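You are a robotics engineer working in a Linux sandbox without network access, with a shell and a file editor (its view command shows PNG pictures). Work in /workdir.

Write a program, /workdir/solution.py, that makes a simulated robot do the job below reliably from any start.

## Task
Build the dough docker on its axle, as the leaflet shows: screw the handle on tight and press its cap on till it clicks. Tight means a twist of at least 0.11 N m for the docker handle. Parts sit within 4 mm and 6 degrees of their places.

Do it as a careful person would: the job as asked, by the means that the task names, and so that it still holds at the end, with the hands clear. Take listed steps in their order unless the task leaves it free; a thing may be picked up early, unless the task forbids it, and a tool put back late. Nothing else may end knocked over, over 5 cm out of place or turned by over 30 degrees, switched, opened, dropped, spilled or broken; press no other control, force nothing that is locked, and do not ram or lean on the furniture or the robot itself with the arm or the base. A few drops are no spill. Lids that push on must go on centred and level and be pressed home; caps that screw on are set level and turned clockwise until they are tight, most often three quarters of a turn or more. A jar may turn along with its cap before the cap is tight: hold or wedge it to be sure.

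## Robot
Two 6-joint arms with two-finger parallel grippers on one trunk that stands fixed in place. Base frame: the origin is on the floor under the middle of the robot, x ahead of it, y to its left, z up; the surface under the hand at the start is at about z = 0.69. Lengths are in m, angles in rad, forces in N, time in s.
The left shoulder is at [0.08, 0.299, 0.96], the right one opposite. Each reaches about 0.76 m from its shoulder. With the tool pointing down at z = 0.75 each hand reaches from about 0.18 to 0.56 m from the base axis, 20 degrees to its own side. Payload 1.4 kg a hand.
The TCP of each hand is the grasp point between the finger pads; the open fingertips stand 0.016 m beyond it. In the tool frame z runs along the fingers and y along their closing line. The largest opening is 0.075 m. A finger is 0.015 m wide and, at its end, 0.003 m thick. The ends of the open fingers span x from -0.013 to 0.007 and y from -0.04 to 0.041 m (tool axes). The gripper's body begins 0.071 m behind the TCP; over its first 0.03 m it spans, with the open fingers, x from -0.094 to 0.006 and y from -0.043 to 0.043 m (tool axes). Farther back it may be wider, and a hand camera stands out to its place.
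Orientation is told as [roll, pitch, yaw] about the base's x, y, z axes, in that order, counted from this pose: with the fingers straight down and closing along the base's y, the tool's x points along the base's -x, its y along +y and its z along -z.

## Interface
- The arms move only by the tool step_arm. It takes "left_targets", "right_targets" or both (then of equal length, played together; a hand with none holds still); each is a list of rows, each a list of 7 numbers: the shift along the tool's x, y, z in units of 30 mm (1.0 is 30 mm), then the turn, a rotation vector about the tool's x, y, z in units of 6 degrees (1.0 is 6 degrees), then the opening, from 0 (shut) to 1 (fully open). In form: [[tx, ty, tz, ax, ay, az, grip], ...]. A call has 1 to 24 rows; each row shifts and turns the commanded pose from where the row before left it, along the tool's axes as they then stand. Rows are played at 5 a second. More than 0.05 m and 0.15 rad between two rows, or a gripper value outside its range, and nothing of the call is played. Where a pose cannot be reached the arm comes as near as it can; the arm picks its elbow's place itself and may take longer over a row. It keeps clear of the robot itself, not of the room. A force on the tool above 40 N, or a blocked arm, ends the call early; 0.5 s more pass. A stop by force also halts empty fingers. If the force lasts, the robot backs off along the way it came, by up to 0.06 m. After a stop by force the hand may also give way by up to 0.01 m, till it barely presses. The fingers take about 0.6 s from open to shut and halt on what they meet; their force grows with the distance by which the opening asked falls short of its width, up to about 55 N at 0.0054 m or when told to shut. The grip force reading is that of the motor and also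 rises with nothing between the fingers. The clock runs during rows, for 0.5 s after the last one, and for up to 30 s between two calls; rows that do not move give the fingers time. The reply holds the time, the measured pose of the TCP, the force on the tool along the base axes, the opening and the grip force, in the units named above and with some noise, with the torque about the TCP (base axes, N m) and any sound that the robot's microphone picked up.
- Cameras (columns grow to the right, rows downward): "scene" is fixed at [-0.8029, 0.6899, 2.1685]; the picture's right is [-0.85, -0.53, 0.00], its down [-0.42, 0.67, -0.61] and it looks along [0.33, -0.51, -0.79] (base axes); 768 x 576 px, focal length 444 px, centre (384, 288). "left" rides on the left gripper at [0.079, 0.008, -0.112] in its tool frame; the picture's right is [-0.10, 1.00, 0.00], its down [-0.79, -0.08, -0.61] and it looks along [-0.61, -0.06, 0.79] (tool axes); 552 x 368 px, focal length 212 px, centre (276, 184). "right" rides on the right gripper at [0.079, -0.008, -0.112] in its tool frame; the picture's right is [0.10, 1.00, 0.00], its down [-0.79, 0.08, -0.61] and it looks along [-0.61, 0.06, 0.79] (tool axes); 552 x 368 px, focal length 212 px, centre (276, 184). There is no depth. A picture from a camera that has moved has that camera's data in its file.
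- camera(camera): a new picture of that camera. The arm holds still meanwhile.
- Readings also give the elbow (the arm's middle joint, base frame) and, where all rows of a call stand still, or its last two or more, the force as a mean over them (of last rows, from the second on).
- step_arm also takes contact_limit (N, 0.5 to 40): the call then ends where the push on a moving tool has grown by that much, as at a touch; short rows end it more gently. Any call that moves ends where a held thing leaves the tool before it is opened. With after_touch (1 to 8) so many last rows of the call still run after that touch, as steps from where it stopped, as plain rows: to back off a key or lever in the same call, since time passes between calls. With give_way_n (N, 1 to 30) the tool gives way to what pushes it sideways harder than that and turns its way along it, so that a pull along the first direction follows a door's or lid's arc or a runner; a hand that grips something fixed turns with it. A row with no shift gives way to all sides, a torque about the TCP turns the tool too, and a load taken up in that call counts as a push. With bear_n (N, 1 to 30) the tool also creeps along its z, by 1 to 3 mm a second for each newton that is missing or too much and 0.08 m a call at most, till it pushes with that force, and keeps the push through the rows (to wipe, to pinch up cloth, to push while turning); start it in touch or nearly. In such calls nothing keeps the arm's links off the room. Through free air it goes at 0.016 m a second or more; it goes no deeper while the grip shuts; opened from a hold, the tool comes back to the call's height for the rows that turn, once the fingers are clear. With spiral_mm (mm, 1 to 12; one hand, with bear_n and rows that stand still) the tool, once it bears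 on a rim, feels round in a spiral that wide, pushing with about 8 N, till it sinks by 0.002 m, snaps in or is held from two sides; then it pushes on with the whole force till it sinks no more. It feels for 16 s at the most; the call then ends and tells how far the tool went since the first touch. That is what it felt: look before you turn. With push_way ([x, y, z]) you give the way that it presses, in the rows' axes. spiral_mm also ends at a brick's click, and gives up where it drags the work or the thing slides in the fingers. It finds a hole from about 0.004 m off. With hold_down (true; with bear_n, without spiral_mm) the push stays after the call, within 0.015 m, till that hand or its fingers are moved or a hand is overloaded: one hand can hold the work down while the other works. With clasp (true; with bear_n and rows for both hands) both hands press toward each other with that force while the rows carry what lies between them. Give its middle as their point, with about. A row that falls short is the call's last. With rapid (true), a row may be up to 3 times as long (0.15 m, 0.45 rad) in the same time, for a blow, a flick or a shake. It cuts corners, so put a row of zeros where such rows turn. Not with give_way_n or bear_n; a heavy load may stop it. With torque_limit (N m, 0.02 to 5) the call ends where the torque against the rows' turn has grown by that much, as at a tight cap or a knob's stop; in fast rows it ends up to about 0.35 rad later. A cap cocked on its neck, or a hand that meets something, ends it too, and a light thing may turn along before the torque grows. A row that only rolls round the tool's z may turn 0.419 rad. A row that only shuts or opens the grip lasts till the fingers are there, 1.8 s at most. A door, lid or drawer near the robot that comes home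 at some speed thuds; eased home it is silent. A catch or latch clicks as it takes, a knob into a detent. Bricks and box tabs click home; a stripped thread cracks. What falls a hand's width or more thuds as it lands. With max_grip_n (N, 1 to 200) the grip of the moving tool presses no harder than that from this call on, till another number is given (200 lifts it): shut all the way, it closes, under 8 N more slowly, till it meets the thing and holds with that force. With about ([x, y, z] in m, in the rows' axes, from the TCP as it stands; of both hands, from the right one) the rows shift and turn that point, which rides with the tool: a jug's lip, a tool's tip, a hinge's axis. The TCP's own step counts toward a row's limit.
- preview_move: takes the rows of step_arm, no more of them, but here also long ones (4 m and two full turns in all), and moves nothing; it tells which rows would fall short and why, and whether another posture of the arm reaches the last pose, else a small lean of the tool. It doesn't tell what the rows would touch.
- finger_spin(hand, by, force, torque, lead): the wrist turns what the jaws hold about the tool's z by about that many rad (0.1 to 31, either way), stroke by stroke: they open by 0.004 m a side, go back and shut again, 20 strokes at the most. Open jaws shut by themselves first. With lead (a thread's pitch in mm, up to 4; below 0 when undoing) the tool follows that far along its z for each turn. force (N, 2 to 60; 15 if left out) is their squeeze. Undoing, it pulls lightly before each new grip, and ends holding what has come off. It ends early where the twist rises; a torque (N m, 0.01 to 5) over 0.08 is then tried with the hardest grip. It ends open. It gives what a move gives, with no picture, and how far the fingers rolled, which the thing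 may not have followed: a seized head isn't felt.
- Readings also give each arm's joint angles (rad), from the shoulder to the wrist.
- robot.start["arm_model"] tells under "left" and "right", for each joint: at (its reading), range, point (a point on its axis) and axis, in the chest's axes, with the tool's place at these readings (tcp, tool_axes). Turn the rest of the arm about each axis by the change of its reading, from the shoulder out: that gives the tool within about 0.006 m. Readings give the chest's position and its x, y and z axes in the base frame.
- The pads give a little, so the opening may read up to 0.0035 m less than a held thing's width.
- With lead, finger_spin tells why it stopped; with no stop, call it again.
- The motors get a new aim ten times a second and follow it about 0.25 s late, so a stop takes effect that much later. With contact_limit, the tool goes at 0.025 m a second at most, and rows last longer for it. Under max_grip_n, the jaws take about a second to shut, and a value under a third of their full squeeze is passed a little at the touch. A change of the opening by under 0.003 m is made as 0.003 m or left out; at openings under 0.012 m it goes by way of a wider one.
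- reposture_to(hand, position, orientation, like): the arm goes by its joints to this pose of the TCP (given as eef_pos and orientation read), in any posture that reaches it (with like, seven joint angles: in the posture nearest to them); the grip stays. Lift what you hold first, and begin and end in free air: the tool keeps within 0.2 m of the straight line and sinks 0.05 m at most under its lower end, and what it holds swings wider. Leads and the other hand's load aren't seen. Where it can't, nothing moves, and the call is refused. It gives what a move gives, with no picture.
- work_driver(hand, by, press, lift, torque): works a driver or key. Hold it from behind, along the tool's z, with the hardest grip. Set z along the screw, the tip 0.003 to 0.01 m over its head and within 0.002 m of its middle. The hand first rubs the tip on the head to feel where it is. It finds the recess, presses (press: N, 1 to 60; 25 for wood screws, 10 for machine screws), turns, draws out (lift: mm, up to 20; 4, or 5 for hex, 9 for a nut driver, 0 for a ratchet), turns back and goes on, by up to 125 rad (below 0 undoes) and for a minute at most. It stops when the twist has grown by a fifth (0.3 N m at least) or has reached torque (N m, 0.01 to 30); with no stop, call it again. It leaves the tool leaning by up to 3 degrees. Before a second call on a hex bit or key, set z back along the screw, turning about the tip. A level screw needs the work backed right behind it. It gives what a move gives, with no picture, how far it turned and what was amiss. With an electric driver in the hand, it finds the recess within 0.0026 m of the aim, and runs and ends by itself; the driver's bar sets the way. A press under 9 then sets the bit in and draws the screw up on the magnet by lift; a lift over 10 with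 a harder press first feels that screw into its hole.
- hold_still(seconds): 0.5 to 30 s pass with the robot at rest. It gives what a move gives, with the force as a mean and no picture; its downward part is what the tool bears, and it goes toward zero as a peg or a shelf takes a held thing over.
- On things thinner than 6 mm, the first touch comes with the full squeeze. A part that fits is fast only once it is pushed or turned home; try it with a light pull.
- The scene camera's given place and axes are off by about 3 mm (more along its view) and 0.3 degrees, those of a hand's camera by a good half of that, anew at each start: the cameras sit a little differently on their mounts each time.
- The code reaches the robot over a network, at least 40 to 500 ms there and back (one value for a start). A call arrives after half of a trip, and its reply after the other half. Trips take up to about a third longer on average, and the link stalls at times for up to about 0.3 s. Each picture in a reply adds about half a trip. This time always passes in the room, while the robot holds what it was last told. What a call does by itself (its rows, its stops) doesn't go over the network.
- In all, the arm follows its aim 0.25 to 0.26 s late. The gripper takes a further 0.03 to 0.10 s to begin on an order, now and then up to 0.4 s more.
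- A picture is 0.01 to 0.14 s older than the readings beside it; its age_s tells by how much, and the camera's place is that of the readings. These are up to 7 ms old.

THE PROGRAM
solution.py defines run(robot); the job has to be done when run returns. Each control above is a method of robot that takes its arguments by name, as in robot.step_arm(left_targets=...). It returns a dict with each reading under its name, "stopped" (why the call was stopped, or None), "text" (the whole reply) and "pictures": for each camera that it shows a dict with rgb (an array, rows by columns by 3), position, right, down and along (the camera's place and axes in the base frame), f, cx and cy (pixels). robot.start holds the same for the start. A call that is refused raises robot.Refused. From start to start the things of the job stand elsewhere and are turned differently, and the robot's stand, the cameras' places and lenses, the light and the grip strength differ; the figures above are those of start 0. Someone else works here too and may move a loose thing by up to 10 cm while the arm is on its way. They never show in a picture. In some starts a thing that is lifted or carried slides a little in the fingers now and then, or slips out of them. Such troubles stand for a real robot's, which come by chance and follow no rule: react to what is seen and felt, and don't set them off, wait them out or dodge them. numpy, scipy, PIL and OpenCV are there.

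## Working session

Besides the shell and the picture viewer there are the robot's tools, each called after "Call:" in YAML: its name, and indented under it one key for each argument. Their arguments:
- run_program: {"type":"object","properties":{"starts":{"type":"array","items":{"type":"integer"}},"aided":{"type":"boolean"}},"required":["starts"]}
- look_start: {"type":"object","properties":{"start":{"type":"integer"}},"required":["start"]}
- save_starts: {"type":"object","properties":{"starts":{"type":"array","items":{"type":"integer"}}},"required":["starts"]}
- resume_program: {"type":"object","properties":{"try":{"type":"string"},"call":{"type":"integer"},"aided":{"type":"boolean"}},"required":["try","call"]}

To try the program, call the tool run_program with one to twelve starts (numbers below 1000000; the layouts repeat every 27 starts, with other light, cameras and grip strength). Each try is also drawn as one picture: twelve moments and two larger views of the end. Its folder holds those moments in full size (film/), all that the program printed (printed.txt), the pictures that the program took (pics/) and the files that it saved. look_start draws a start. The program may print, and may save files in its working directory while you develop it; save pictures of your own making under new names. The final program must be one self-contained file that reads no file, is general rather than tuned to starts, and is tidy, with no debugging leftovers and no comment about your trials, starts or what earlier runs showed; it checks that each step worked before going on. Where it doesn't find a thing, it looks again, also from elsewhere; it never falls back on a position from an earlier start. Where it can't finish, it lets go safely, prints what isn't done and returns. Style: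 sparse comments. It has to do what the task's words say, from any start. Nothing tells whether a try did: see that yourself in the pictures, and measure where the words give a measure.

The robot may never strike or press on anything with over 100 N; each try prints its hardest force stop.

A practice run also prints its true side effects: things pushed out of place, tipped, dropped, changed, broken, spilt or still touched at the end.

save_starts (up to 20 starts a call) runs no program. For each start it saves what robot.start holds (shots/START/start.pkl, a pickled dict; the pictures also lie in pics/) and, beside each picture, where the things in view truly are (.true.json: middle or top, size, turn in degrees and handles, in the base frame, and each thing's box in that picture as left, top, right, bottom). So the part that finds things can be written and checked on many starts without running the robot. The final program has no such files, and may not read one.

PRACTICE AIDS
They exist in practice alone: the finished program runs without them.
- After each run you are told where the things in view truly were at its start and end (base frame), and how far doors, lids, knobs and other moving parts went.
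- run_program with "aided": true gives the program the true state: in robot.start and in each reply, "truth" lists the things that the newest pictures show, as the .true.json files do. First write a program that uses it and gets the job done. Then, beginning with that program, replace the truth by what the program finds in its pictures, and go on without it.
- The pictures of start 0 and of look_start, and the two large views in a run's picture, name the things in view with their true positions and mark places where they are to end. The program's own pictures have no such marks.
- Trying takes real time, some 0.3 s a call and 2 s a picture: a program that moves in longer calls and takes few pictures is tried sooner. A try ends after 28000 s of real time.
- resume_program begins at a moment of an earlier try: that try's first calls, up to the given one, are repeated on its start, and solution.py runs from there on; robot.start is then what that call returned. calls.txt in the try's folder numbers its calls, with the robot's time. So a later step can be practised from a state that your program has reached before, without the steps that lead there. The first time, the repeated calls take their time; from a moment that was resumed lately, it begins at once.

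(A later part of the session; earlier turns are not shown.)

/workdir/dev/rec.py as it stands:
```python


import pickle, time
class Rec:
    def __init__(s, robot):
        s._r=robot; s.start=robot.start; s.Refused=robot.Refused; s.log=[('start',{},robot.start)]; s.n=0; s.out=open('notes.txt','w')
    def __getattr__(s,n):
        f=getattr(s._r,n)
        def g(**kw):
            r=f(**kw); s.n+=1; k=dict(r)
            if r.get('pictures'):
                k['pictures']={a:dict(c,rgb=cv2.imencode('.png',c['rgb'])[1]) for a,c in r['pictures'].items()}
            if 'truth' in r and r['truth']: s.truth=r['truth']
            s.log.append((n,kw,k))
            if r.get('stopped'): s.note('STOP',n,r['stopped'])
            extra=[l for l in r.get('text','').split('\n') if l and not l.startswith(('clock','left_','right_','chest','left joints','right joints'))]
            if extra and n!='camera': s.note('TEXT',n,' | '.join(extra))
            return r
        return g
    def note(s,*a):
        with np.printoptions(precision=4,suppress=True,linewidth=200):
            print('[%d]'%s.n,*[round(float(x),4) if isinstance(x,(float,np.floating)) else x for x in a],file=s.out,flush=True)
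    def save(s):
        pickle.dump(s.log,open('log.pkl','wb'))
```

```bash
cd /workdir; d=$(ls -d runs/* | tail -1); echo $d; sed -n '/stroke 10/,$p' $d/notes.txt | grep -v 'look\|held [35]\|lead' | cut -c1-250 | head -130
```

```text
runs/013_start27
[122] stroke 10 p [0.4122 0.1361 0.9613] yaw -72.8 F [-1.8  1.3  0.4] T [0.03 0.03 0.03] w 0.0253
[126] stroke 11 p [0.412  0.136  0.9613] yaw -72.6 F [-2.9  0.7 -0.6] T [0.02 0.01 0.03] w 0.0253
[130] stroke 12 p [0.4119 0.135  0.9616] yaw -72.6 F [-1.3  1.  -0.1] T [0.04 0.01 0.06] w 0.0253
[131]    truth docker handle [0.408, 0.139, 0.943] yaw -72.0 tilt 0 [0.908, 0.978]
[135] stroke 13 p [0.4118 0.1367 0.9609] yaw -72.3 F [-2.9  0.3 -0.8] T [0.04 0.04 0.06] w 0.0253
[139] stroke 14 p [0.4114 0.136  0.9604] yaw -72.6 F [-1.5  0.5  0. ] T [0.01 0.01 0.06] w 0.0253
[143] stroke 15 p [0.4118 0.1363 0.9599] yaw -71.7 F [-1.4  0.5 -0.3] T [0.03 0.14 0.22] w 0.0253
[147] STOP step_arm stopped in row 4 (left hand): the torque grew by the amount asked; the commanded pose is now the measured one
[147] TEXT step_arm stopped in row 4 (left hand): the torque grew by the amount asked; the commanded pose is now the measured one
[147] stroke 16 p [0.4128 0.1416 0.9591] yaw 14.5 F [-0.8  0.9  0.6] T [ 0.03  0.   -0.06] w 0.0255
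[148]    truth docker handle [0.409, 0.14, 0.942] yaw 16.0 tilt 0 [0.907, 0.977]
[149] twist 0 p [0.4127 0.1416 0.9591] yaw 14.7 F [ 0.6  1.1 -0.3] T [ 0.   -0.02 -0.01] w 0.0253
[150] twist 1 p [0.4126 0.1416 0.9592] yaw 14.7 F [-0.5 -1.1  0.2] T [ 0.01 -0.03  0.04] w 0.0253
[151] twist 2 p [0.4129 0.1413 0.9591] yaw 14.1 F [ 0.2 -1.2  0.7] T [-0.06  0.04  0.03] w 0.0253
[152]    truth docker handle [0.409, 0.14, 0.942] yaw 16.0 tilt 0 [0.907, 0.977]
[153] open p [0.4127 0.1417 0.9591] yaw 13.7 F [ 0.1 -0.8  0.5] T [ 0.01 -0.02  0.04] w 0.0524
[155]    truth docker handle [0.409, 0.14, 0.942] yaw 16.0 tilt 0 [0.907, 0.977]
[155] pick cap [0.3429 0.0261 0.7095] yaw -1.3689 score 0.0267
[160] hover err [1.8671 1.8027 0.6637] [-1.7058 -5.3527  8.1174]
[161] down err [ 5.1511 -1.9134 -0.3938] [-4.3477 -7.5893  3.3384] [-1.2  3.1  1.1]
[163] shut 0.0245 31.9 [ 5.8432 -3.0667 -0.379 ] [-1.8  1.7  1.6]
[165] held 2 q 0.3806 d [-0.0888 -0.743   0.0338] p [0.3469 0.0246 0.7592] up [0.0001 0.0022 1.    ] spin 0.0
[169] held 2 q 0.4835 d [ 1.5453  0.1218 -0.6679] p [0.407  0.1402 0.9899] up [-0.0028  0.0097  0.9999] spin 0.0
[169] over [ 1.6174 -0.8542 -0.4315] [-4.6762 -7.6003 -3.7772]
[170] over [ 0.4141 -0.3391  0.1433] [-5.0847 -8.564  -3.693 ]
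[171] cap down 0.006 p [0.4132 0.1379 0.9973] yaw -45.0 F [-0.1  0.8  0.3] T [-0.02  0.01 -0.01] w 0.0245
[172]    truth docker handle [0.409, 0.14, 0.942] yaw 16.0 tilt 0 [0.907, 0.977]
[173] cap down 0.01 p [0.4125 0.1379 0.9915] yaw -44.8 F [ 2.1 -1.   1.3] T [0.01 0.04 0.01] w 0.0245
[174]    truth docker handle [0.408, 0.138, 0.942] yaw 16.0 tilt 0 [0.907, 0.977]
[175] cap down 0.014 p [0.4134 0.1375 0.99  ] yaw -44.8 F [0.5 0.  1.9] T [0.06 0.01 0.03] w 0.0245
[176]    truth docker handle [0.409, 0.138, 0.942] yaw 17.0 tilt 0 [0.907, 0.977]
[177] cap down 0.018 p [0.4152 0.1373 0.9899] yaw -44.5 F [ 1.8 -0.5  2.2] T [ 0.07  0.03 -0.04] w 0.0245
[178]    truth docker handle [0.411, 0.138, 0.942] yaw 17.0 tilt 1 [0.907, 0.977]
[182]    truth docker handle [0.409, 0.14, 0.942] yaw 17.0 tilt 0 [0.907, 0.977]
[186] bear 5 p [0.4127 0.1399 1.0008] yaw -44.8 F [ 1.9 -1.1  3.5] T [0.   0.04 0.04] w 0.0
[187]    truth docker handle [0.413, 0.138, 0.942] yaw 18.0 tilt 1 [0.907, 0.978]
[188] bear 10 p [0.4143 0.1389 0.9998] yaw -44.9 F [-0.2  0.1  8.2] T [ 0.03  0.03 -0.04] w 0.0
[189]    truth docker handle [0.415, 0.137, 0.942] yaw 18.0 tilt 2 [0.907, 0.978]
[190] TEXT step_arm heard: snap
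[190] bear 15 p [0.4146 0.1378 0.9991] yaw -44.9 F [-3.1  0.4 13. ] T [0.02 0.02 0.  ] w 0.0
[191]    truth docker handle [0.415, 0.136, 0.942] yaw 18.0 tilt 2 [0.907, 0.978]
[192] bear 20 p [0.415  0.1359 0.9985] yaw -45.1 F [-5.2  2.5 18.8] T [0.03 0.03 0.02] w 0.0
[193]    truth docker handle [0.416, 0.134, 0.942] yaw 18.0 tilt 2 [0.907, 0.978]
[194] bear 25 p [0.4156 0.1353 0.9941] yaw -45.1 F [-9.   3.7 24.8] T [0.05 0.06 0.03] w 0.0
[195]    truth docker handle [0.417, 0.133, 0.942] yaw 18.0 tilt 3 [0.906, 0.978]
[196] bear 30 p [0.4154 0.1354 0.9915] yaw -45.0 F [-12.7   6.5  32.4] T [0.01 0.1  0.01] w 0.0
[197]    truth docker handle [0.418, 0.133, 0.942] yaw 18.0 tilt 3 [0.906, 0.978]
[200]    truth docker handle [0.415, 0.132, 0.942] yaw 18.0 tilt 3 [0.907, 0.978]
[203] STOP step_arm stopped in row 7 (left hand): the force on the tool passed its limit at 43 N (the readings are from after the stop); the commanded pose is now the measured one
[203] TEXT step_arm stops so far: 1, the hardest at 43 N | stopped in row 7 (left hand): the force on the tool passed its limit at 43 N (the readings are from after the stop); the commanded pose is now the measured one
[204] TEXT step_arm stops so far: 1, the hardest at 43 N
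[205] TEXT step_arm stops so far: 1, the hardest at 43 N
[205] twist 0 p [0.4134 0.1506 1.0002] yaw 17.7 F [-0.7  0.1  1.5] T [0.01 0.01 0.03] w 0.0
[206] TEXT step_arm stops so far: 1, the hardest at 43 N
[206] twist 1 p [0.4135 0.1508 1.0003] yaw 17.1 F [-0.1  0.5  2.3] T [ 0.03 -0.03 -0.01] w 0.0
[207] TEXT step_arm stops so far: 1, the hardest at 43 N
[207] twist 2 p [0.4137 0.1503 1.0003] yaw 15.8 F [ 0.2 -0.7  2.5] T [0.03 0.02 0.04] w 0.0
[208]    truth docker handle [0.41, 0.144, 0.942] yaw 18.0 tilt 1 [0.907, 0.978]
[209] TEXT step_arm stops so far: 1, the hardest at 43 N
[209] twist 3 p [0.4162 0.1489 1.0003] yaw 14.7 F [ 1.2 -1.8  3.7] T [0.01 0.02 0.01] w 0.0
[210] TEXT step_arm stops so far: 1, the hardest at 43 N
[210] twist 4 p [0.4181 0.1478 1.0001] yaw 13.8 F [ 1.2 -1.3  6.3] T [0.   0.01 0.01] w 0.0
[211] TEXT step_arm stops so far: 1, the hardest at 43 N
[211] twist 5 p [0.418  0.1467 1.0001] yaw 12.1 F [ 1.5 -1.2  5.5] T [0.01 0.   0.01] w 0.0
[212]    truth docker handle [0.414, 0.141, 0.942] yaw 18.0 tilt 1 [0.907, 0.978]
[213] TEXT step_arm stops so far: 1, the hardest at 43 N
[213] twist 6 p [0.4181 0.1465 1.0002] yaw 11.6 F [ 1.8 -0.8  6.1] T [0.01 0.   0.05] w 0.0
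[214] TEXT step_arm stops so far: 1, the hardest at 43 N
[214] twist 7 p [0.4181 0.1452 1.0001] yaw 10.1 F [ 1.4 -1.3  5.4] T [0.04 0.03 0.03] w 0.0
[215] TEXT step_arm stops so far: 1, the hardest at 43 N
[215] twist 8 p [0.4181 0.1449 1.0001] yaw 9.3 F [ 0.4 -0.4  5. ] T [0.03 0.   0.02] w 0.0
[216]    truth docker handle [0.414, 0.14, 0.942] yaw 18.0 tilt 1 [0.907, 0.978]
[217] TEXT step_arm stops so far: 1, the hardest at 43 N
[217] twist 9 p [0.4183 0.1443 1.0001] yaw 7.8 F [ 0.9 -0.6  5.3] T [0.02 0.   0.04] w 0.0
[218] TEXT step_arm stops so far: 1, the hardest at 43 N
[218] twist 10 p [0.418  0.1437 0.9999] yaw 7.0 F [ 2.1 -0.6  5.6] T [ 0.02 -0.03  0.04] w 0.0
[219] TEXT step_arm stops so far: 1, the hardest at 43 N
[219] twist 11 p [0.4179 0.1434 1.    ] yaw 5.7 F [1.3 0.2 4.5] T [0.06 0.01 0.03] w 0.0
[220]    truth docker handle [0.414, 0.139, 0.942] yaw 18.0 tilt 1 [0.907, 0.978]
[221] TEXT step_arm stops so far: 1, the hardest at 43 N
[221] twist 12 p [0.418  0.1428 1.0001] yaw 4.6 F [ 0.8 -1.   5.2] T [ 0.03 -0.01  0.01] w 0.0
[222] TEXT step_arm stops so far: 1, the hardest at 43 N
[222] twist 13 p [0.4177 0.1422 1.0001] yaw 3.5 F [0.9 0.2 4.1] T [0.   0.01 0.03] w 0.0
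[223] TEXT step_arm stops so far: 1, the hardest at 43 N
[223] twist 14 p [0.4174 0.1419 1.0001] yaw 2.3 F [1.  0.2 4.7] T [0.07 0.   0.06] w 0.0
[224]    truth docker handle [0.414, 0.138, 0.942] yaw 18.0 tilt 1 [0.907, 0.978]
[225] TEXT step_arm stops so far: 1, the hardest at 43 N
[225] twist 15 p [0.4171 0.1411 1.0001] yaw 1.3 F [ 0.6 -0.2  5.2] T [0.05 0.02 0.03] w 0.0
[226] TEXT step_arm stops so far: 1, the hardest at 43 N
[226] twist 16 p [0.4171 0.1403 0.9999] yaw 0.0 F [ 1.2 -1.1  4.8] T [0.03 0.02 0.01] w 0.0
[227] TEXT step_arm stops so far: 1, the hardest at 43 N
[227] twist 17 p [0.4166 0.1397 1.0003] yaw -0.9 F [ 0.5 -1.1  5.2] T [ 0.05 -0.03  0.08] w 0.0
[228]    truth docker handle [0.414, 0.136, 0.942] yaw 18.0 tilt 2 [0.907, 0.978]
[229] TEXT step_arm stops so far: 1, the hardest at 43 N
[229] twist 18 p [0.4169 0.1388 1.0001] yaw -2.2 F [ 0.5 -1.3  4.3] T [0.04 0.02 0.02] w 0.0
[230] TEXT step_arm stops so far: 1, the hardest at 43 N
[230] twist 19 p [0.4169 0.138  1.    ] yaw -3.5 F [1.2 0.1 3.2] T [0.05 0.01 0.04] w 0.0
[231] TEXT step_arm stops so far: 1, the hardest at 43 N
[231] twist 20 p [0.4173 0.1379 0.9999] yaw -4.4 F [0.7 0.6 5.2] T [ 0.02 -0.03  0.04] w 0.0
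[232]    truth docker handle [0.414, 0.134, 0.942] yaw 18.0 tilt 2 [0.907, 0.978]
[233] TEXT step_arm stops so far: 1, the hardest at 43 N
[233] twist 21 p [0.417  0.1377 1.0001] yaw -5.4 F [ 1.7 -0.5  4.5] T [0.06 0.   0.  ] w 0.0
[234] TEXT step_arm stops so far: 1, the hardest at 43 N
[234] twist 22 p [0.417  0.1373 1.0002] yaw -6.4 F [1.3 0.1 6. ] T [0.06 0.   0.09] w 0.0
[235] TEXT step_arm stops so far: 1, the hardest at 43 N
[235] twist 23 p [0.4163 0.137  1.0001] yaw -7.8 F [ 1.9 -0.2  5.9] T [ 0.08 -0.01  0.02] w 0.0
[236]    truth docker handle [0.414, 0.134, 0.942] yaw 18.0 tilt 2 [0.907, 0.978]
[237] TEXT step_arm stops so far: 1, the hardest at 43 N
[237] twist 24 p [0.4162 0.1366 1.0001] yaw -8.6 F [1.  0.  5.2] T [0.03 0.   0.02] w 0.0
[238] TEXT step_arm stops so far: 1, the hardest at 43 N
[238] twist 25 p [0.4158 0.1364 0.9999] yaw -9.6 F [1.5 0.2 5.2] T [0.03 0.   0.04] w 0.0
[239] TEXT step_arm stops so far: 1, the hardest at 43 N
[239] twist 26 p [0.4158 0.1361 0.9999] yaw -10.7 F [-0.1  0.2  5.2] T [0.04 0.   0.06] w 0.0
[240]    truth docker handle [0.413, 0.134, 0.942] yaw 18.0 tilt 2 [0.907, 0.978]
[241] TEXT step_arm stops so far: 1, the hardest at 43 N
[241] twist 27 p [0.4156 0.1358 0.9999] yaw -11.8 F [1.  0.7 5.2] T [0.04 0.   0.07] w 0.0
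[242] TEXT step_arm stops so far: 1, the hardest at 43 N
[242] twist 28 p [0.4155 0.1357 0.9999] yaw -12.8 F [1.8 0.7 6. ] T [ 0.04 -0.01  0.05] w 0.0
[243] TEXT step_arm stops so far: 1, the hardest at 43 N
[243] twist 29 p [0.4154 0.1355 0.9999] yaw -13.8 F [1.3 0.5 5.1] T [ 0.04 -0.02  0.05] w 0.0
[244]    truth docker handle [0.413, 0.134, 0.942] yaw 18.0 tilt 2 [0.907, 0.978]
[245] TEXT step_arm stops so far: 1, the hardest at 43 N
[245] twist 30 p [0.415  0.1348 1.0001] yaw -15.0 F [0.8 0.7 4.9] T [0.06 0.01 0.06] w 0.0
[246] TEXT step_arm stops so far: 1, the hardest at 43 N
[246] twist 31 p [0.4145 0.1345 1.0001] yaw -16.0 F [0.9 0.1 5.2] T [0.08 0.02 0.02] w 0.0
[247] TEXT step_arm stops so far: 1, the hardest at 43 N
[247] twist 32 p [0.4144 0.1342 1.    ] yaw -17.2 F [1.  1.2 5.6] T [ 0.03 -0.02  0.05] w 0.0
[248]    truth docker handle [0.412, 0.134, 0.942] yaw 18.0 tilt 2 [0.907, 0.978]
[249] TEXT step_arm stops so far: 1, the hardest at 43 N
[249] twist 33 p [0.4144 0.134  0.9999] yaw -18.1 F [0.6 0.3 5.2] T [0.06 0.   0.08] w 0.0
```

```bash
cd /workdir; ls; ls dev; wc -l dev/*; cat dev/mk.sh; cat dev/core.py
```

```text
__pycache__
dev
pics
runs
shots
solution.py
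start0
core.py
e1.py
e2.py
e3.py
e4.py
lib0.py
map.py
mk.sh
mont.py
pics.py
rec.py
replay.py
room.py
vis.py
vis0.py
x1.py
x1b.py
x2.py
x3.py
  234 dev/core.py
   21 dev/e1.py
   28 dev/e2.py
   43 dev/e3.py
   29 dev/e4.py
   68 dev/lib0.py
  152 dev/map.py
    2 dev/mk.sh
   17 dev/mont.py
   15 dev/pics.py
   24 dev/rec.py
   24 dev/replay.py
  100 dev/room.py
  201 dev/vis.py
   95 dev/vis0.py
  132 dev/x1.py
  117 dev/x1b.py
   25 dev/x2.py
   95 dev/x3.py
 1422 total
#!/bin/bash
cd /workdir/dev; cat core.py map.py vis.py room.py rec.py "$@" > ../solution.py; python3 -m py_compile ../solution.py
"""Build the dough docker: thread flanges, wheels and spacers on the axle, screw the handle on, press the cap home."""
import cv2
import numpy as np
from scipy.optimize import least_squares
from scipy.spatial.transform import Rotation

BOARD = 0.702
UP = np.array([0.0, 0.0, 1.0])
DOWN = np.diag([-1.0, 1.0, -1.0])
OPENING = 0.075


class Trouble(Exception):
    """A step did not work."""


def rot(v):
    return cv2.Rodrigues(np.asarray(v, float))[0]


def turn_of(R):
    return Rotation.from_matrix(R).as_rotvec()


def cross(a, b):
    return a[..., [1, 2, 0]] * b[..., [2, 0, 1]] - a[..., [2, 0, 1]] * b[..., [1, 2, 0]]


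def norm(v):
    return np.linalg.norm(v, axis=-1)


def wrap(angle, period=2 * np.pi):
    return (angle + period / 2) % period - period / 2


def heading(yaw):
    return np.array([np.cos(yaw), np.sin(yaw), 0.0])


def tool(yaw, lean):
    """Tool axes with a level closing line and the fingers leaning toward the heading."""
    return rot([0, 0, yaw]) @ rot([0, -lean, 0]) @ DOWN


def camera_axes(shot):
    u, _, v = np.linalg.svd(np.array([shot['right'], shot['down'], shot['along']]).T)
    return u @ v


class Arm:
    """One arm: its kinematics, a learnt model of where the hand truly is, and moves that lead the joints' friction."""

    JOINTS = [0, 1, 3, 4, 5, 6]
    FRICTION = np.array([5.5, 23, 18, 17, 14, 16]) * 1e-3
    BACKLASH = np.array([-2.2, -1.2, 0, -0.8, -2.7, -3.3]) * 1e-3
    TERMS = 54

    def __init__(self, robot, side):
        self.robot, self.side = robot, side
        start = robot.start
        model = start['arm_model'][side]
        chest, origin = np.array(start['chest axes']).T, np.array(start['chest position'])
        self.zero = np.array(model['at'])[self.JOINTS]
        self.limits = np.array(model['range'])[self.JOINTS]
        self.points = np.array(model['point'])[self.JOINTS] @ chest.T + origin
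        axes = np.array(model['axis'])[self.JOINTS] @ chest.T
        self.axes = axes / norm(axes)[:, None]
        self.tcp = chest @ np.array(model['tcp']) + origin
        self.tcp_axes = rot(turn_of(chest @ np.array(model['tool_axes']).T))
        shot = start['pictures'][side]
        self.eye = (np.array(shot['position']) - self.tcp) @ self.tcp_axes
        self.eye_axes = self.tcp_axes.T @ camera_axes(shot)
        self.base = self.points[0]
        self.theta = np.zeros(self.TERMS)
        self.band = self.FRICTION.copy()
        self.lead, self.play = np.zeros(6), np.zeros(6)
        self.q, self.grip, self.held, self.covered = self.zero.copy(), 1.0, None, [None]
        self.read(start)

    def chain(self, q):
        """Tool pose, Jacobian and joint places for the readings q."""
        R, t = np.eye(3), np.zeros(3)
        points, axes = np.empty((6, 3)), np.empty((6, 3))
        for i in range(6):
            points[i], axes[i] = R @ self.points[i] + t, R @ self.axes[i]
            R = R @ rot(self.axes[i] * (q[i] - self.zero[i]))
            t = points[i] - R @ self.points[i]
        p = R @ self.tcp + t
        return p, R @ self.tcp_axes, np.vstack([cross(axes, p - points).T, axes.T]), points

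    def model(self, q, play=0.0):
        """True tool pose, Jacobian, true camera pose and that pose's change with each learnt term."""
        p, R, J, P = self.chain(q)
        masses = np.array([1.0, 1.0, 0.4, 0.35, 0.6])
        centres = np.array([(P[1] + P[2]) / 2, (P[2] + P[3]) / 2, P[4], P[5], p + R @ [-0.04, 0, -0.09]])
        arms = np.triu(np.ones((6, 6)))[:, 1:, None] * (centres - P[:, None])
        load = 9.81 * (J[3:].T * cross(masses @ arms, -UP)).sum(1)
        swing = q - [0, 0.7, 1.4, 0.8, 1.57, 0]
        terms = np.array([np.full(6, 0.04), 0.01 * load, 0.002 * play * np.ones(6), 0.015 * swing, 0.01 * swing ** 2])
        p, R, J, P = self.chain(q + self.BACKLASH * play + (terms * self.theta[:30].reshape(5, 6)).sum(0))
        links = np.array([P[2] - P[1], P[3] - P[2], p - P[3]])
        eye, eye_axes = p + R @ self.eye, R @ self.eye_axes
        shifts = np.vstack([0.008 * np.eye(3), 0.003 * R.T, 0.007 * links])
        turns = np.vstack([0.012 * np.eye(3), 0.012 * R.T, 0.03 * links])
        pivots = np.vstack([[P[0]] * 3, [p] * 3, P[1:4]])
        body = np.vstack([np.hstack([shifts, 0 * shifts]), np.hstack([cross(turns, p - pivots), turns])]).T
        spin = 0.003 * eye_axes.T
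        mount = np.vstack([np.hstack([0.0015 * eye_axes.T, 0 * spin]), np.hstack([cross(spin, p - eye), spin])]).T
        twist = body @ self.theta[30:48]
        p, R = p + twist[:3], rot(twist[3:]) @ R
        eye_axes = R @ self.eye_axes
        eye = p + R @ self.eye + 0.0015 * eye_axes @ self.theta[48:51]
        eye_axes = eye_axes @ rot(0.003 * self.theta[51:])
        return p, R, J, eye, eye_axes, np.hstack([J * row for row in terms] + [body, mount])

    def pose(self):
        return self.model(self.q, self.play)[:2]

    def invert(self, p, R, q, forward, margin):
        q = np.array(q, float)
        low, high = self.limits[:, 0] + margin, self.limits[:, 1] - margin
        low[2] = 0.35
        for _ in range(25):
            at, axes, J = forward(q)[:3]
            error = np.r_[p - at, 0.2 * cv2.Rodrigues(R @ axes.T)[0].ravel()]
            if norm(error) < 2e-5:
                break
            J = J * np.array([1, 1, 1, 0.2, 0.2, 0.2])[:, None]
            step = J.T @ np.linalg.solve(J @ J.T + 2e-5 * np.eye(6), error)
            moved = np.clip(q + step * min(1, 0.5 / np.abs(step).max()), low, high)
            if np.abs(moved - q).max() < 2e-5:
                break
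            q = moved
        return q, norm(error)

    def solve(self, p, R, seed=None):
        """Readings that truly put the hand at this pose, or None."""
        if seed is None:
            out = p - self.base
            seed = np.array([np.arctan2(out[1], out[0]) * self.axes[0, 2], 0.7, 1.4, 0.8, 1.57, 0])
            seed, miss = self.invert(p, R, seed, self.chain, 0.0)
            if miss > 0.02:
                return None
        q, miss = self.invert(p, R, seed, self.model, 0.07)
        return q if miss < 3e-4 and q[2] > 0.55 else None

    def read(self, reply):
        side = self.side
        R = Rotation.from_euler('xyz', reply[side + '_orientation']).as_matrix() @ DOWN
        seed = np.array(reply[side + '_joint angles'])[self.JOINTS]
        q = self.invert(np.array(reply[side + '_eef_pos']), R, seed, self.chain, -0.1)[0]
        self.play = np.clip(self.play + (q - self.q) / 0.003, -1, 1)
        self.q, self.reply = q, reply
        self.width = reply[side + '_width']
        self.force = np.array(reply[side + '_contact_force'])
        self.torque = np.array(reply[side + '_ft_torque'])

    def rows(self, aims, grip):
        """step_arm rows that take the commanded pose through these joint aims."""
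        rows, last = [], self.q + self.lead
        p, R = self.chain(last)[:2]
        for aim in aims:
            at, axes = self.chain(aim)[:2]
            parts = int(max(norm(at - p) / 0.04, norm(turn_of(R.T @ axes)) / 0.13)) + 1
            for k in range(1, parts + 1):
                at, axes = self.chain(last + (aim - last) * k / parts)[:2]
                rows.append([*map(float, (at - p) @ R / 0.03), *map(float, turn_of(R.T @ axes) / np.radians(6)), grip])
                p, R = at, axes
            last = aim
        return rows

    def send(self, rows, **options):
        for first in range(0, len(rows), 24):
            self.read(self.robot.step_arm(**{self.side + '_targets': rows[first:first + 24]}, **options))
            if self.reply['stopped']:
                return False
        return True

    def follow(self, path, rest=3, firm=1.0, pressing=False, **options):
        """Take the readings along a joint path; the command runs ahead of each joint by its friction band."""
        aims, last, lead = [], self.q, self.lead
        for q in path:
            ahead = np.where(np.abs(q - last) > 3e-4, np.sign(q - last), 0)
            reverse = (ahead != 0) & (ahead * lead < firm * self.band)
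            if reverse.any():
                lead = np.where(reverse, firm * self.band * ahead, lead)
                if not aims:
                    aims.append(last + lead)
            aims.append(q + lead)
            last = q
        before, started = self.q, self.q + self.lead
        done = self.send(self.rows(aims + aims[-1:] * rest, self.grip), **options)
        moved = self.q - before
        if not done:
            self.lead = 0.5 * self.band * np.sign(aims[-1] - started)
        else:
            self.lead = aims[-1] - self.q
            if not pressing:
                slid = (np.abs(moved) > 0.002) & (self.lead * moved > 0)
                self.lead = np.where(slid, np.sign(moved) * self.band, np.clip(self.lead, -self.band, self.band))
        return done

    def line(self, p, R, step=0.008, seed=None):
        """Joint path along the straight line from the present true pose, or None."""
        q = self.q if seed is None else seed
        at, axes = self.model(q)[:2]
        turn = turn_of(R @ axes.T)
        count = int(max(norm(p - at) / step, norm(turn) / (5 * step))) + 1
        path = []
        for k in np.arange(1, count + 1) / count:
            q = self.solve(at + k * (p - at), rot(k * turn) @ axes, q)
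            if q is None:
                return None
            path.append(q)
        return path

    def nudge(self, shift):
        """Shift the hand by a few millimetres with the three big joints."""
        J = self.model(self.q, self.play)[2]
        step = np.linalg.solve(J[:3, :3], shift)
        step[np.abs(step) < 6e-4] = 0
        step = np.r_[step, 0, 0, 0]
        return self.follow([self.q + step / 2, self.q + step], rest=1, firm=0.85)

    def jaws(self, width, **options):
        self.grip = float(np.clip(width / OPENING, 0, 1))
        self.send([[0.0] * 6 + [self.grip]] * 2, **options)

    def shoot(self):
        shot = self.robot.camera(camera=self.side)['pictures'][self.side]
        R = camera_axes(shot) @ self.eye_axes.T
        q = self.invert(np.array(shot['position']) - R @ self.eye, R, self.q, self.chain, -0.1)[0]
        return Picture(shot, self, q)
```

```bash
cd /workdir; cat dev/map.py; cat dev/vis.py
```

```text
class Picture:
    """A hand camera's picture with the pose that the arm's model gives for it."""

    FINGER = np.array([[.0045, 0, .017], [-.002, 0, .017], [.0045, .003, .017], [.005, .011, -.012], [.005, 0, -.012],
                       [-.016, 0, -.008], [-.016, .011, -.008], [.005, .028, -.034], [.005, 0, -.06],
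                       [-.012, .038, -.06], [-.06, 0, -.06], [.005, .02, -.06]])

    def __init__(self, shot, arm, q):
        self.rgb = shot['rgb'].astype(np.float32)
        self.f, self.centre = shot['f'], np.array([shot['cx'], shot['cy']]) - 0.5
        self.arm, self.q, self.play = arm, q, arm.play.copy()
        self.seen, self.settled = [], False
        self.place()
        self.free = self.unmasked(arm.width)

    def place(self):
        self.tcp, self.tool, self.J, self.p, self.R, self.terms = self.arm.model(self.q, self.play)

    def unmasked(self, width):
        mask = np.zeros(self.rgb.shape[:2], np.uint8)
        for sign in (-1, 1):
            uv = self.pixels(self.tcp + ((self.FINGER + [0, width / 2, 0]) * [1, sign, 1]) @ self.tool.T)
            for part in (uv[:7], uv[3:]):
                cv2.fillConvexPoly(mask, cv2.convexHull(np.round(part).astype(np.int32)), 1)
        mask[255:, 105:460] = 1
        return cv2.dilate(mask, np.ones((7, 7), np.uint8)) == 0

    def pixels(self, points):
        X = (np.asarray(points) - self.p) @ self.R
        return self.centre + self.f * X[..., :2] / np.maximum(X[..., 2:], 1e-3)

    def rays(self, uv):
        uv = (np.asarray(uv, float) - self.centre) / self.f
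        return np.concatenate([uv, np.ones_like(uv[..., :1])], -1) @ self.R.T

    def hit(self, uv, z):
        d = self.rays(uv)
        return self.p + d * ((z - self.p[2]) / d[..., 2:])

    def shows(self, points):
        u, v = np.moveaxis(np.round(self.pixels(points)).astype(int), -1, 0)
        height, width = self.free.shape
        inside = (u >= 0) & (u < width) & (v >= 0) & (v < height)
        return inside & self.free[v % height, u % width]


class Mark:
    """A thing's place in the map."""

    def __init__(self, kind, p, spread):
        self.kind, self.p = kind, np.array(p, float)
        self.prior, self.spread = self.p.copy(), np.array(spread, float)
        self.here, self.up, self.spin, self.hits, self.misses = True, np.eye(3), 0.0, 0, 0


class Map:
    """Fits both arms' error terms and all marks to every picture taken so far."""

    JITTER = 0.0012

    def __init__(self, arms):
        self.arms, self.marks, self.pictures = arms, [], []
        self.cover = np.eye(2 * Arm.TERMS)

    def add(self, kind, p, spread=(0.05, 0.05, 2e-4)):
        mark = Mark(kind, p, spread)
        mark.column = len(self.cover)
        self.marks.append(mark)
        self.cover = np.pad(self.cover, (0, 3))
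        self.cover[-3:, -3:] = np.diag(mark.spread ** 2)
        return mark

    def of(self, kind):
        return [m for m in self.marks if m.kind == kind and m.here]

    def expect(self, picture, marks):
        """Pixels of the marks, their change with all unknowns, and the scatter from the joints' jitter."""
        P = np.array([m.p for m in marks])
        X = (P - picture.p) @ picture.R
        D = picture.f / X[:, 2, None, None] * (picture.R.T[:2] - X[:, :2, None] / X[:, 2, None, None] * picture.R[:, 2])
        by_twist = np.concatenate([-D, cross(D, (P - picture.tcp)[:, None])], 2).reshape(-1, 6)
        A = np.zeros((2 * len(marks), len(self.cover)))
        first = self.arms.index(picture.arm) * Arm.TERMS
        A[:, first:first + Arm.TERMS] = by_twist @ picture.terms
        for i, mark in enumerate(marks):
            A[2 * i:2 * i + 2, mark.column:mark.column + 3] = D[i]
        jitter = self.JITTER * by_twist @ picture.J
        return picture.pixels(P).ravel(), A, jitter @ jitter.T

    def adjust(self, rounds=1):
        for _ in range(rounds):
            spread = np.concatenate([np.ones(2 * Arm.TERMS)] + [m.spread for m in self.marks])
            H = np.diag(spread ** -2.0)
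            g = -np.concatenate([a.theta for a in self.arms] + [m.p - m.prior for m in self.marks]) / spread ** 2
            for picture in self.pictures:
                if not picture.seen:
                    continue
                picture.place()
                marks, uv, sigma = zip(*picture.seen)
                expected, A, jitter = self.expect(picture, marks)
                error, noise = np.ravel(uv) - expected, np.repeat(sigma, 2) ** 2
                rest = noise * np.linalg.solve(jitter + np.diag(noise), error)
                picture.error = error
                if picture.settled:
                    noise = noise * np.repeat(1 + (rest ** 2 / noise).reshape(-1, 2).sum(1) / 8, 2)
                picture.settled = True
                weighted = np.linalg.solve(jitter + np.diag(noise), A).T
                H += weighted @ A
                g += weighted @ error
            self.cover = np.linalg.inv(H)
            step = self.cover @ g
            for i, arm in enumerate(self.arms):
                arm.theta = arm.theta + step[i * Arm.TERMS:(i + 1) * Arm.TERMS]
            for mark in self.marks:
                mark.p = mark.p + step[mark.column:mark.column + 3]
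        for picture in self.pictures[-1:]:
            picture.place()

    def match(self, picture, finds):
        """Pairs of find and mark that agree with one another and with what is known."""
        marks = [m for m in self.marks if m.here and (m.p - picture.p) @ picture.R[:, 2] > 0.03]
        if not marks or not finds:
            return {}
        expected, A, jitter = self.expect(picture, marks)
        cover = A @ self.cover @ A.T + 4 * jitter + np.eye(len(A))
        uv = np.array([f.uv for f in finds])
        alike = np.array([[f.kind == m.kind for m in marks] for f in finds])
        index = np.arange(len(marks))

        def gaps(mean, cover, allowed):
            blocks = cover.reshape(len(marks), 2, len(marks), 2)[index, :, index]
            d = uv[:, None] - mean.reshape(-1, 2)
            return np.where(allowed, np.einsum('fmi,mij,fmj->fm', d, np.linalg.inv(blocks), d), np.inf)

        def grow(i, j):
            mean, C, allowed, pairs, score = expected, cover, alike.copy(), {}, 0.0
            gap = gaps(mean, C, allowed)
            while gap[i, j] < 25:
                pairs[i], score = marks[j], score + 30 - gap[i, j]
                allowed[i], allowed[:, j] = False, False
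                two = slice(2 * j, 2 * j + 2)
                gain = C[:, two] @ np.linalg.inv(C[two, two])
                mean, C = mean + gain @ (uv[i] - mean[two]), C - gain @ C[two] + 1e-6 * np.eye(len(C))
                gap = gaps(mean, C, allowed)
                i, j = np.unravel_index(gap.argmin(), gap.shape)
            return score, pairs

        first = gaps(expected, cover, alike)
        seeds = [np.unravel_index(k, first.shape) for k in np.argsort(first, axis=None)[:12]]
        return max((grow(i, j) for i, j in seeds), key=lambda result: result[0])[1]


# Outer radius, bore radius and thickness of the flat parts.
SHAPES = {'wheel': (0.0171, 0.0054, 0.009), 'spacer': (0.0129, 0.0053, 0.008),
          'flange': (0.02, 0.0054, 0.009), 'cap': (0.0127, 0.0, 0.012)}
PIN_RADIUS, PIN_PITCH = 0.028, np.pi / 6


def reach_of(kind):
    return PIN_RADIUS if kind == 'wheel' else SHAPES[kind][0]


def warmth(rgb):
    return np.log((rgb[..., 0] + 8) / (rgb[..., 2] + 8))


def soft(inside, blur):
    """Share of each pixel that lies where the field is positive."""
    gy, gx = np.gradient(inside)
    return 0.5 + 0.5 * np.tanh(0.85 * inside / (np.hypot(gx, gy) + 1e-9) / blur)


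def draw_part(kind, eye, rays, spin, blur):
    """Cover of a flat part's faces in a patch of pixels, seen from eye in the part's axes; the last two are background."""
    radius, bore, height = SHAPES[kind]
    slope = (rays[..., 0] + 1j * rays[..., 1]) / np.minimum(rays[..., 2], -0.05)
    mid = eye[0] + 1j * eye[1] - eye[2] * slope
    high, low = mid + slope * height / 2, mid - slope * height / 2
    t = np.clip((high * np.conj(high - low)).real / (np.abs(high - low) ** 2 + 1e-12), 0, 1)
    top = soft(radius - np.abs(high), blur)
    side = np.maximum(soft(radius - np.abs(high + t * (low - high)), blur) - top, 0)
    faces = []
    if kind == 'wheel':
        back = np.exp(-1j * (np.round((np.angle(mid) - spin) / PIN_PITCH) * PIN_PITCH + spin))
        at, way = mid * back, slope * back
        off = np.abs(at.imag) / np.sqrt(1 + way.imag ** 2)
        out = PIN_RADIUS - at.real + way.real * way.imag * at.imag / (1 + way.imag ** 2)
        inside = np.minimum(0.001 + 0.12 * out - off, out) / np.abs(np.gradient(mid, axis=1))
        pins = (0.5 + 0.5 * np.tanh(0.85 * inside / blur)) * (1 - top) * (1 - side * soft(radius - np.abs(mid), blur))
        side = side * (1 - pins)
        faces.append(pins)
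    ground = 1 - top - side - sum(faces)
    if bore:
        hole = soft(bore - np.abs(high), blur)
        through = np.minimum(hole, soft(bore - np.abs(low), blur))
        top = top - hole
        faces += [through, hole - through]
    return [top, side] + faces + [ground * np.exp(-np.maximum(np.abs(low) - radius, 0) / 0.006), ground]


class Patch:
    """The unmasked pixels round some points, to be explained as a sum of evenly coloured layers."""

    def __init__(self, picture, points, free=None):
        free = picture.free if free is None else free
        uv = picture.pixels(points)
        low = np.clip(np.floor(uv.min(0) - 2), 0, np.array(free.shape[::-1]) - 3).astype(int)
        high = np.clip(np.ceil(uv.max(0) + 3), low + 3, free.shape[::-1]).astype(int)
        U, V = np.meshgrid(np.arange(low[0], high[0]), np.arange(low[1], high[1]))
        hull = np.zeros(U.shape, np.uint8)
        cv2.fillConvexPoly(hull, cv2.convexHull(np.round(np.clip(uv - low, -999, 999)).astype(np.int32)), 1)
        self.use = (cv2.dilate(hull, np.ones((3, 3), np.uint8)) > 0) & free[V, U]
        self.size = self.use.sum()
        self.image, self.rgb = picture.rgb[V, U], picture.rgb[V, U][self.use]
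        self.rays = picture.rays(np.stack([U, V], -1))
        self.x, self.y = (U - U.mean()) / U.shape[1], (V - V.mean()) / U.shape[0]

    def explain(self, layers):
        ground = layers[-1]
        A = np.stack([layer[self.use] for layer in layers + [ground * self.x, ground * self.y]], 1)
        self.colours = np.linalg.solve(A.T @ A + 1e-2 * np.eye(A.shape[1]), A.T @ self.rgb)
        self.drawn = A @ self.colours
        return (self.drawn - self.rgb).ravel()

    def misfit(self):
        """What the layers leave unexplained, as a share of what a plain background would."""
        plain = np.stack([np.ones(self.size), self.x[self.use], self.y[self.use]], 1)
        rest = self.rgb - plain @ np.linalg.lstsq(plain, self.rgb, rcond=None)[0]
        return (self.drawn - self.rgb).std() / (rest.std() + 1e-6)


def descend(residual, v, rounds=8):
    """Robust Gauss-Newton on parameters that are scaled to about a pixel each."""
    def cost(r):
        return np.sqrt(1 + (r / 15) ** 2).sum()

    v = np.array(v, float)
    r = residual(v)
    for _ in range(rounds):
        J = np.stack([(residual(v + 0.02 * e) - r) / 0.02 for e in np.eye(len(v))], 1)
        weighted = J.T / np.sqrt(1 + (r / 15) ** 2)
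        step = -np.linalg.solve(weighted @ J + 1e-3 * np.eye(len(v)), weighted @ r)
        step *= min(1, 3 / (np.abs(step).max() + 1e-9))
        for stride in (1.5, 0.7, 0.25):
            tried = residual(v + stride * step)
            if cost(tried) < cost(r):
                v, r = v + stride * step, tried
                break
        else:
            break
        if np.abs(step).max() < 0.04:
            break
    residual(v)
    return v


def circle(radius, heights, count=16):
    return np.array([radius * heading(a) + z * UP for a in np.arange(count) * 2 * np.pi / count for z in heights])


class Find:
    """A flat part fitted to a picture. freedom 2: in its plane; 3: also its distance; 5: also its tilt."""

    def __init__(self, picture, kind, p, up=np.eye(3), freedom=2, margin=None, spin=None):
        self.kind, self.p, self.up, self.misfit = kind, p, up, 9.0
        patch = self.patch = Patch(picture, p + circle(margin or reach_of(kind) + 0.005, (-0.007, 0.007)) @ up.T)
        if patch.size < 50:
            return
        distance = norm(p - picture.p)
        ways = np.array([up[:, 0], up[:, 1], 3 * (p - picture.p) / distance]) * max(distance / picture.f, 0.001)

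        def residual(v):
            shape = np.r_[v[2:], np.zeros(5 - freedom)]
            self.p, self.spin = p + shape[:3] @ ways, 0.05 * v[1]
            self.up = up @ rot([0.05 * shape[3], 0.05 * shape[4], 0])
            layers = draw_part(kind, (picture.p - self.p) @ self.up, patch.rays @ self.up, self.spin, 0.9 * np.exp(0.3 * v[0]))
            return np.r_[patch.explain(layers), 10 * v[0], 5 * shape[3:]]

        spins = np.arange(6) * PIN_PITCH / 6 if kind == 'wheel' and spin is None else [spin or 0.0]
        descend(residual, min((np.r_[0, s / 0.05, np.zeros(freedom)] for s in spins), key=lambda v: norm(residual(v))))
        self.misfit, self.uv = patch.misfit(), picture.pixels(self.p)
        self.top, self.ground = np.maximum(patch.colours[0], 0), np.maximum(patch.colours[-3], 0)

    def plausible(self):
        if self.misfit > 0.56 or warmth(self.ground) - warmth(self.top) < 0.12:
            return False
        if self.kind == 'spacer':
            return warmth(self.top) < -0.4
        return abs(warmth(self.top)) < 0.4 and (self.top.sum() < 0.6 * self.ground.sum()) == (self.kind == 'cap')


def from_above(picture, z, cell=0.002):
    """The picture redrawn on a level plane: colours, validity and the place of each cell."""
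    steps = np.arange(-0.48, 0.48, cell, dtype=np.float32)
    places = np.stack(np.meshgrid(picture.p[0] + steps, picture.p[1] + steps, [z]), -1)[:, :, 0]
    uv = picture.pixels(places).astype(np.float32)
    valid = cv2.remap(picture.free.astype(np.float32), uv, None, cv2.INTER_NEAREST) > 0
    valid &= norm(places - picture.p) < min(0.55, 3.2 * (picture.p[2] - z))
    x, y, width, height = cv2.boundingRect(valid.astype(np.uint8))
    box = np.s_[y:y + max(height, 2), x:x + max(width, 2)]
    return cv2.remap(picture.rgb, uv[box], None, cv2.INTER_LINEAR), valid[box], places[box]


def candidates(picture):
    """Places on the board where a ring of one colour stands out from the wood round it."""
    cell = 0.002
    rgb, valid, places = from_above(picture, BOARD + 0.008, cell)
    fields = (np.dstack([warmth(rgb), np.log(rgb.mean(2) + 8), np.ones(valid.shape)]) * valid[..., None]).astype(np.float32)
    distance = np.hypot(*np.mgrid[-18:19, -18:19]) * cell

    def mean(inner, outer):
        kernel = ((distance >= inner) & (distance <= outer)).astype(np.float32)
        total = cv2.filter2D(fields, -1, kernel / kernel.sum(), borderType=cv2.BORDER_CONSTANT)
        return total[..., 0] / (total[..., 2] + 1e-3), total[..., 1] / (total[..., 2] + 1e-3), total[..., 2]

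    found = []
    for kinds, ring, beyond in ((['spacer'], (0.005, 0.012), (0.016, 0.022)), (['cap'], (0, 0.012), (0.016, 0.022)),
                                (['wheel', 'flange'], (0.007, 0.018), (0.028, 0.036))):
        warm, light, share = mean(*ring)
        around, lit, shown = mean(*beyond)
        if kinds == ['spacer']:
            score = (around - warm - 0.4) * (warm < -0.15)
        elif kinds == ['cap']:
            score = (lit - light - 0.3) * (warm > -0.3) * (around - warm > 0.1)
        else:
            score = (around - warm + 0.5 * (light - lit) - 0.12) * (np.abs(warm) < 0.45) * (lit - light < 0.4)
        score = (score * (share > 0.8) * (shown > 0.55) * (around > 0.12)).astype(np.float32)
        for v, u in np.argwhere((score > 0.05) & (score == cv2.dilate(score, np.ones((19, 19), np.uint8)))):
            if all(norm(places[v, u] - other) > 0.02 for _, other in found):
                found.append((kinds, places[v, u]))
    return found


def pierced(picture, top):
    """Whether a bore shows at this place, which tells a part from the rim of the board."""
    near = top + np.array([[x, y, 0] for x in np.arange(-3, 4) for y in np.arange(-3, 4)]) * 0.002
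    uv = picture.pixels(near[:, None] + np.vstack([np.zeros(3), circle(0.011, [0], 8)])).astype(np.float32)
    light = np.log(cv2.remap(picture.rgb[..., 2], uv, None, cv2.INTER_LINEAR, borderMode=cv2.BORDER_REPLICATE) + 8)
    return (np.sort(light[:, 1:], 1)[:, 1] - light[:, 0]).max() > 0.12


def find_parts(picture, most=40, near=None):
    near = picture.p if near is None else near
    finds = []
    likely = [(kinds, top) for kinds, top in candidates(picture) if len(kinds) == 1 or pierced(picture, top)]
    for kinds, top in sorted(likely, key=lambda c: norm(c[1] - near))[:most]:
        tries = [Find(picture, k, np.r_[top[:2], BOARD + SHAPES[k][2] / 2], margin=reach_of(kinds[0]) + 0.005) for k in kinds]
        best = min(tries, key=lambda f: f.misfit)
        if best.plausible() and all(norm(best.p - f.p) > 0.015 for f in finds):
            finds.append(best)
    return finds
```

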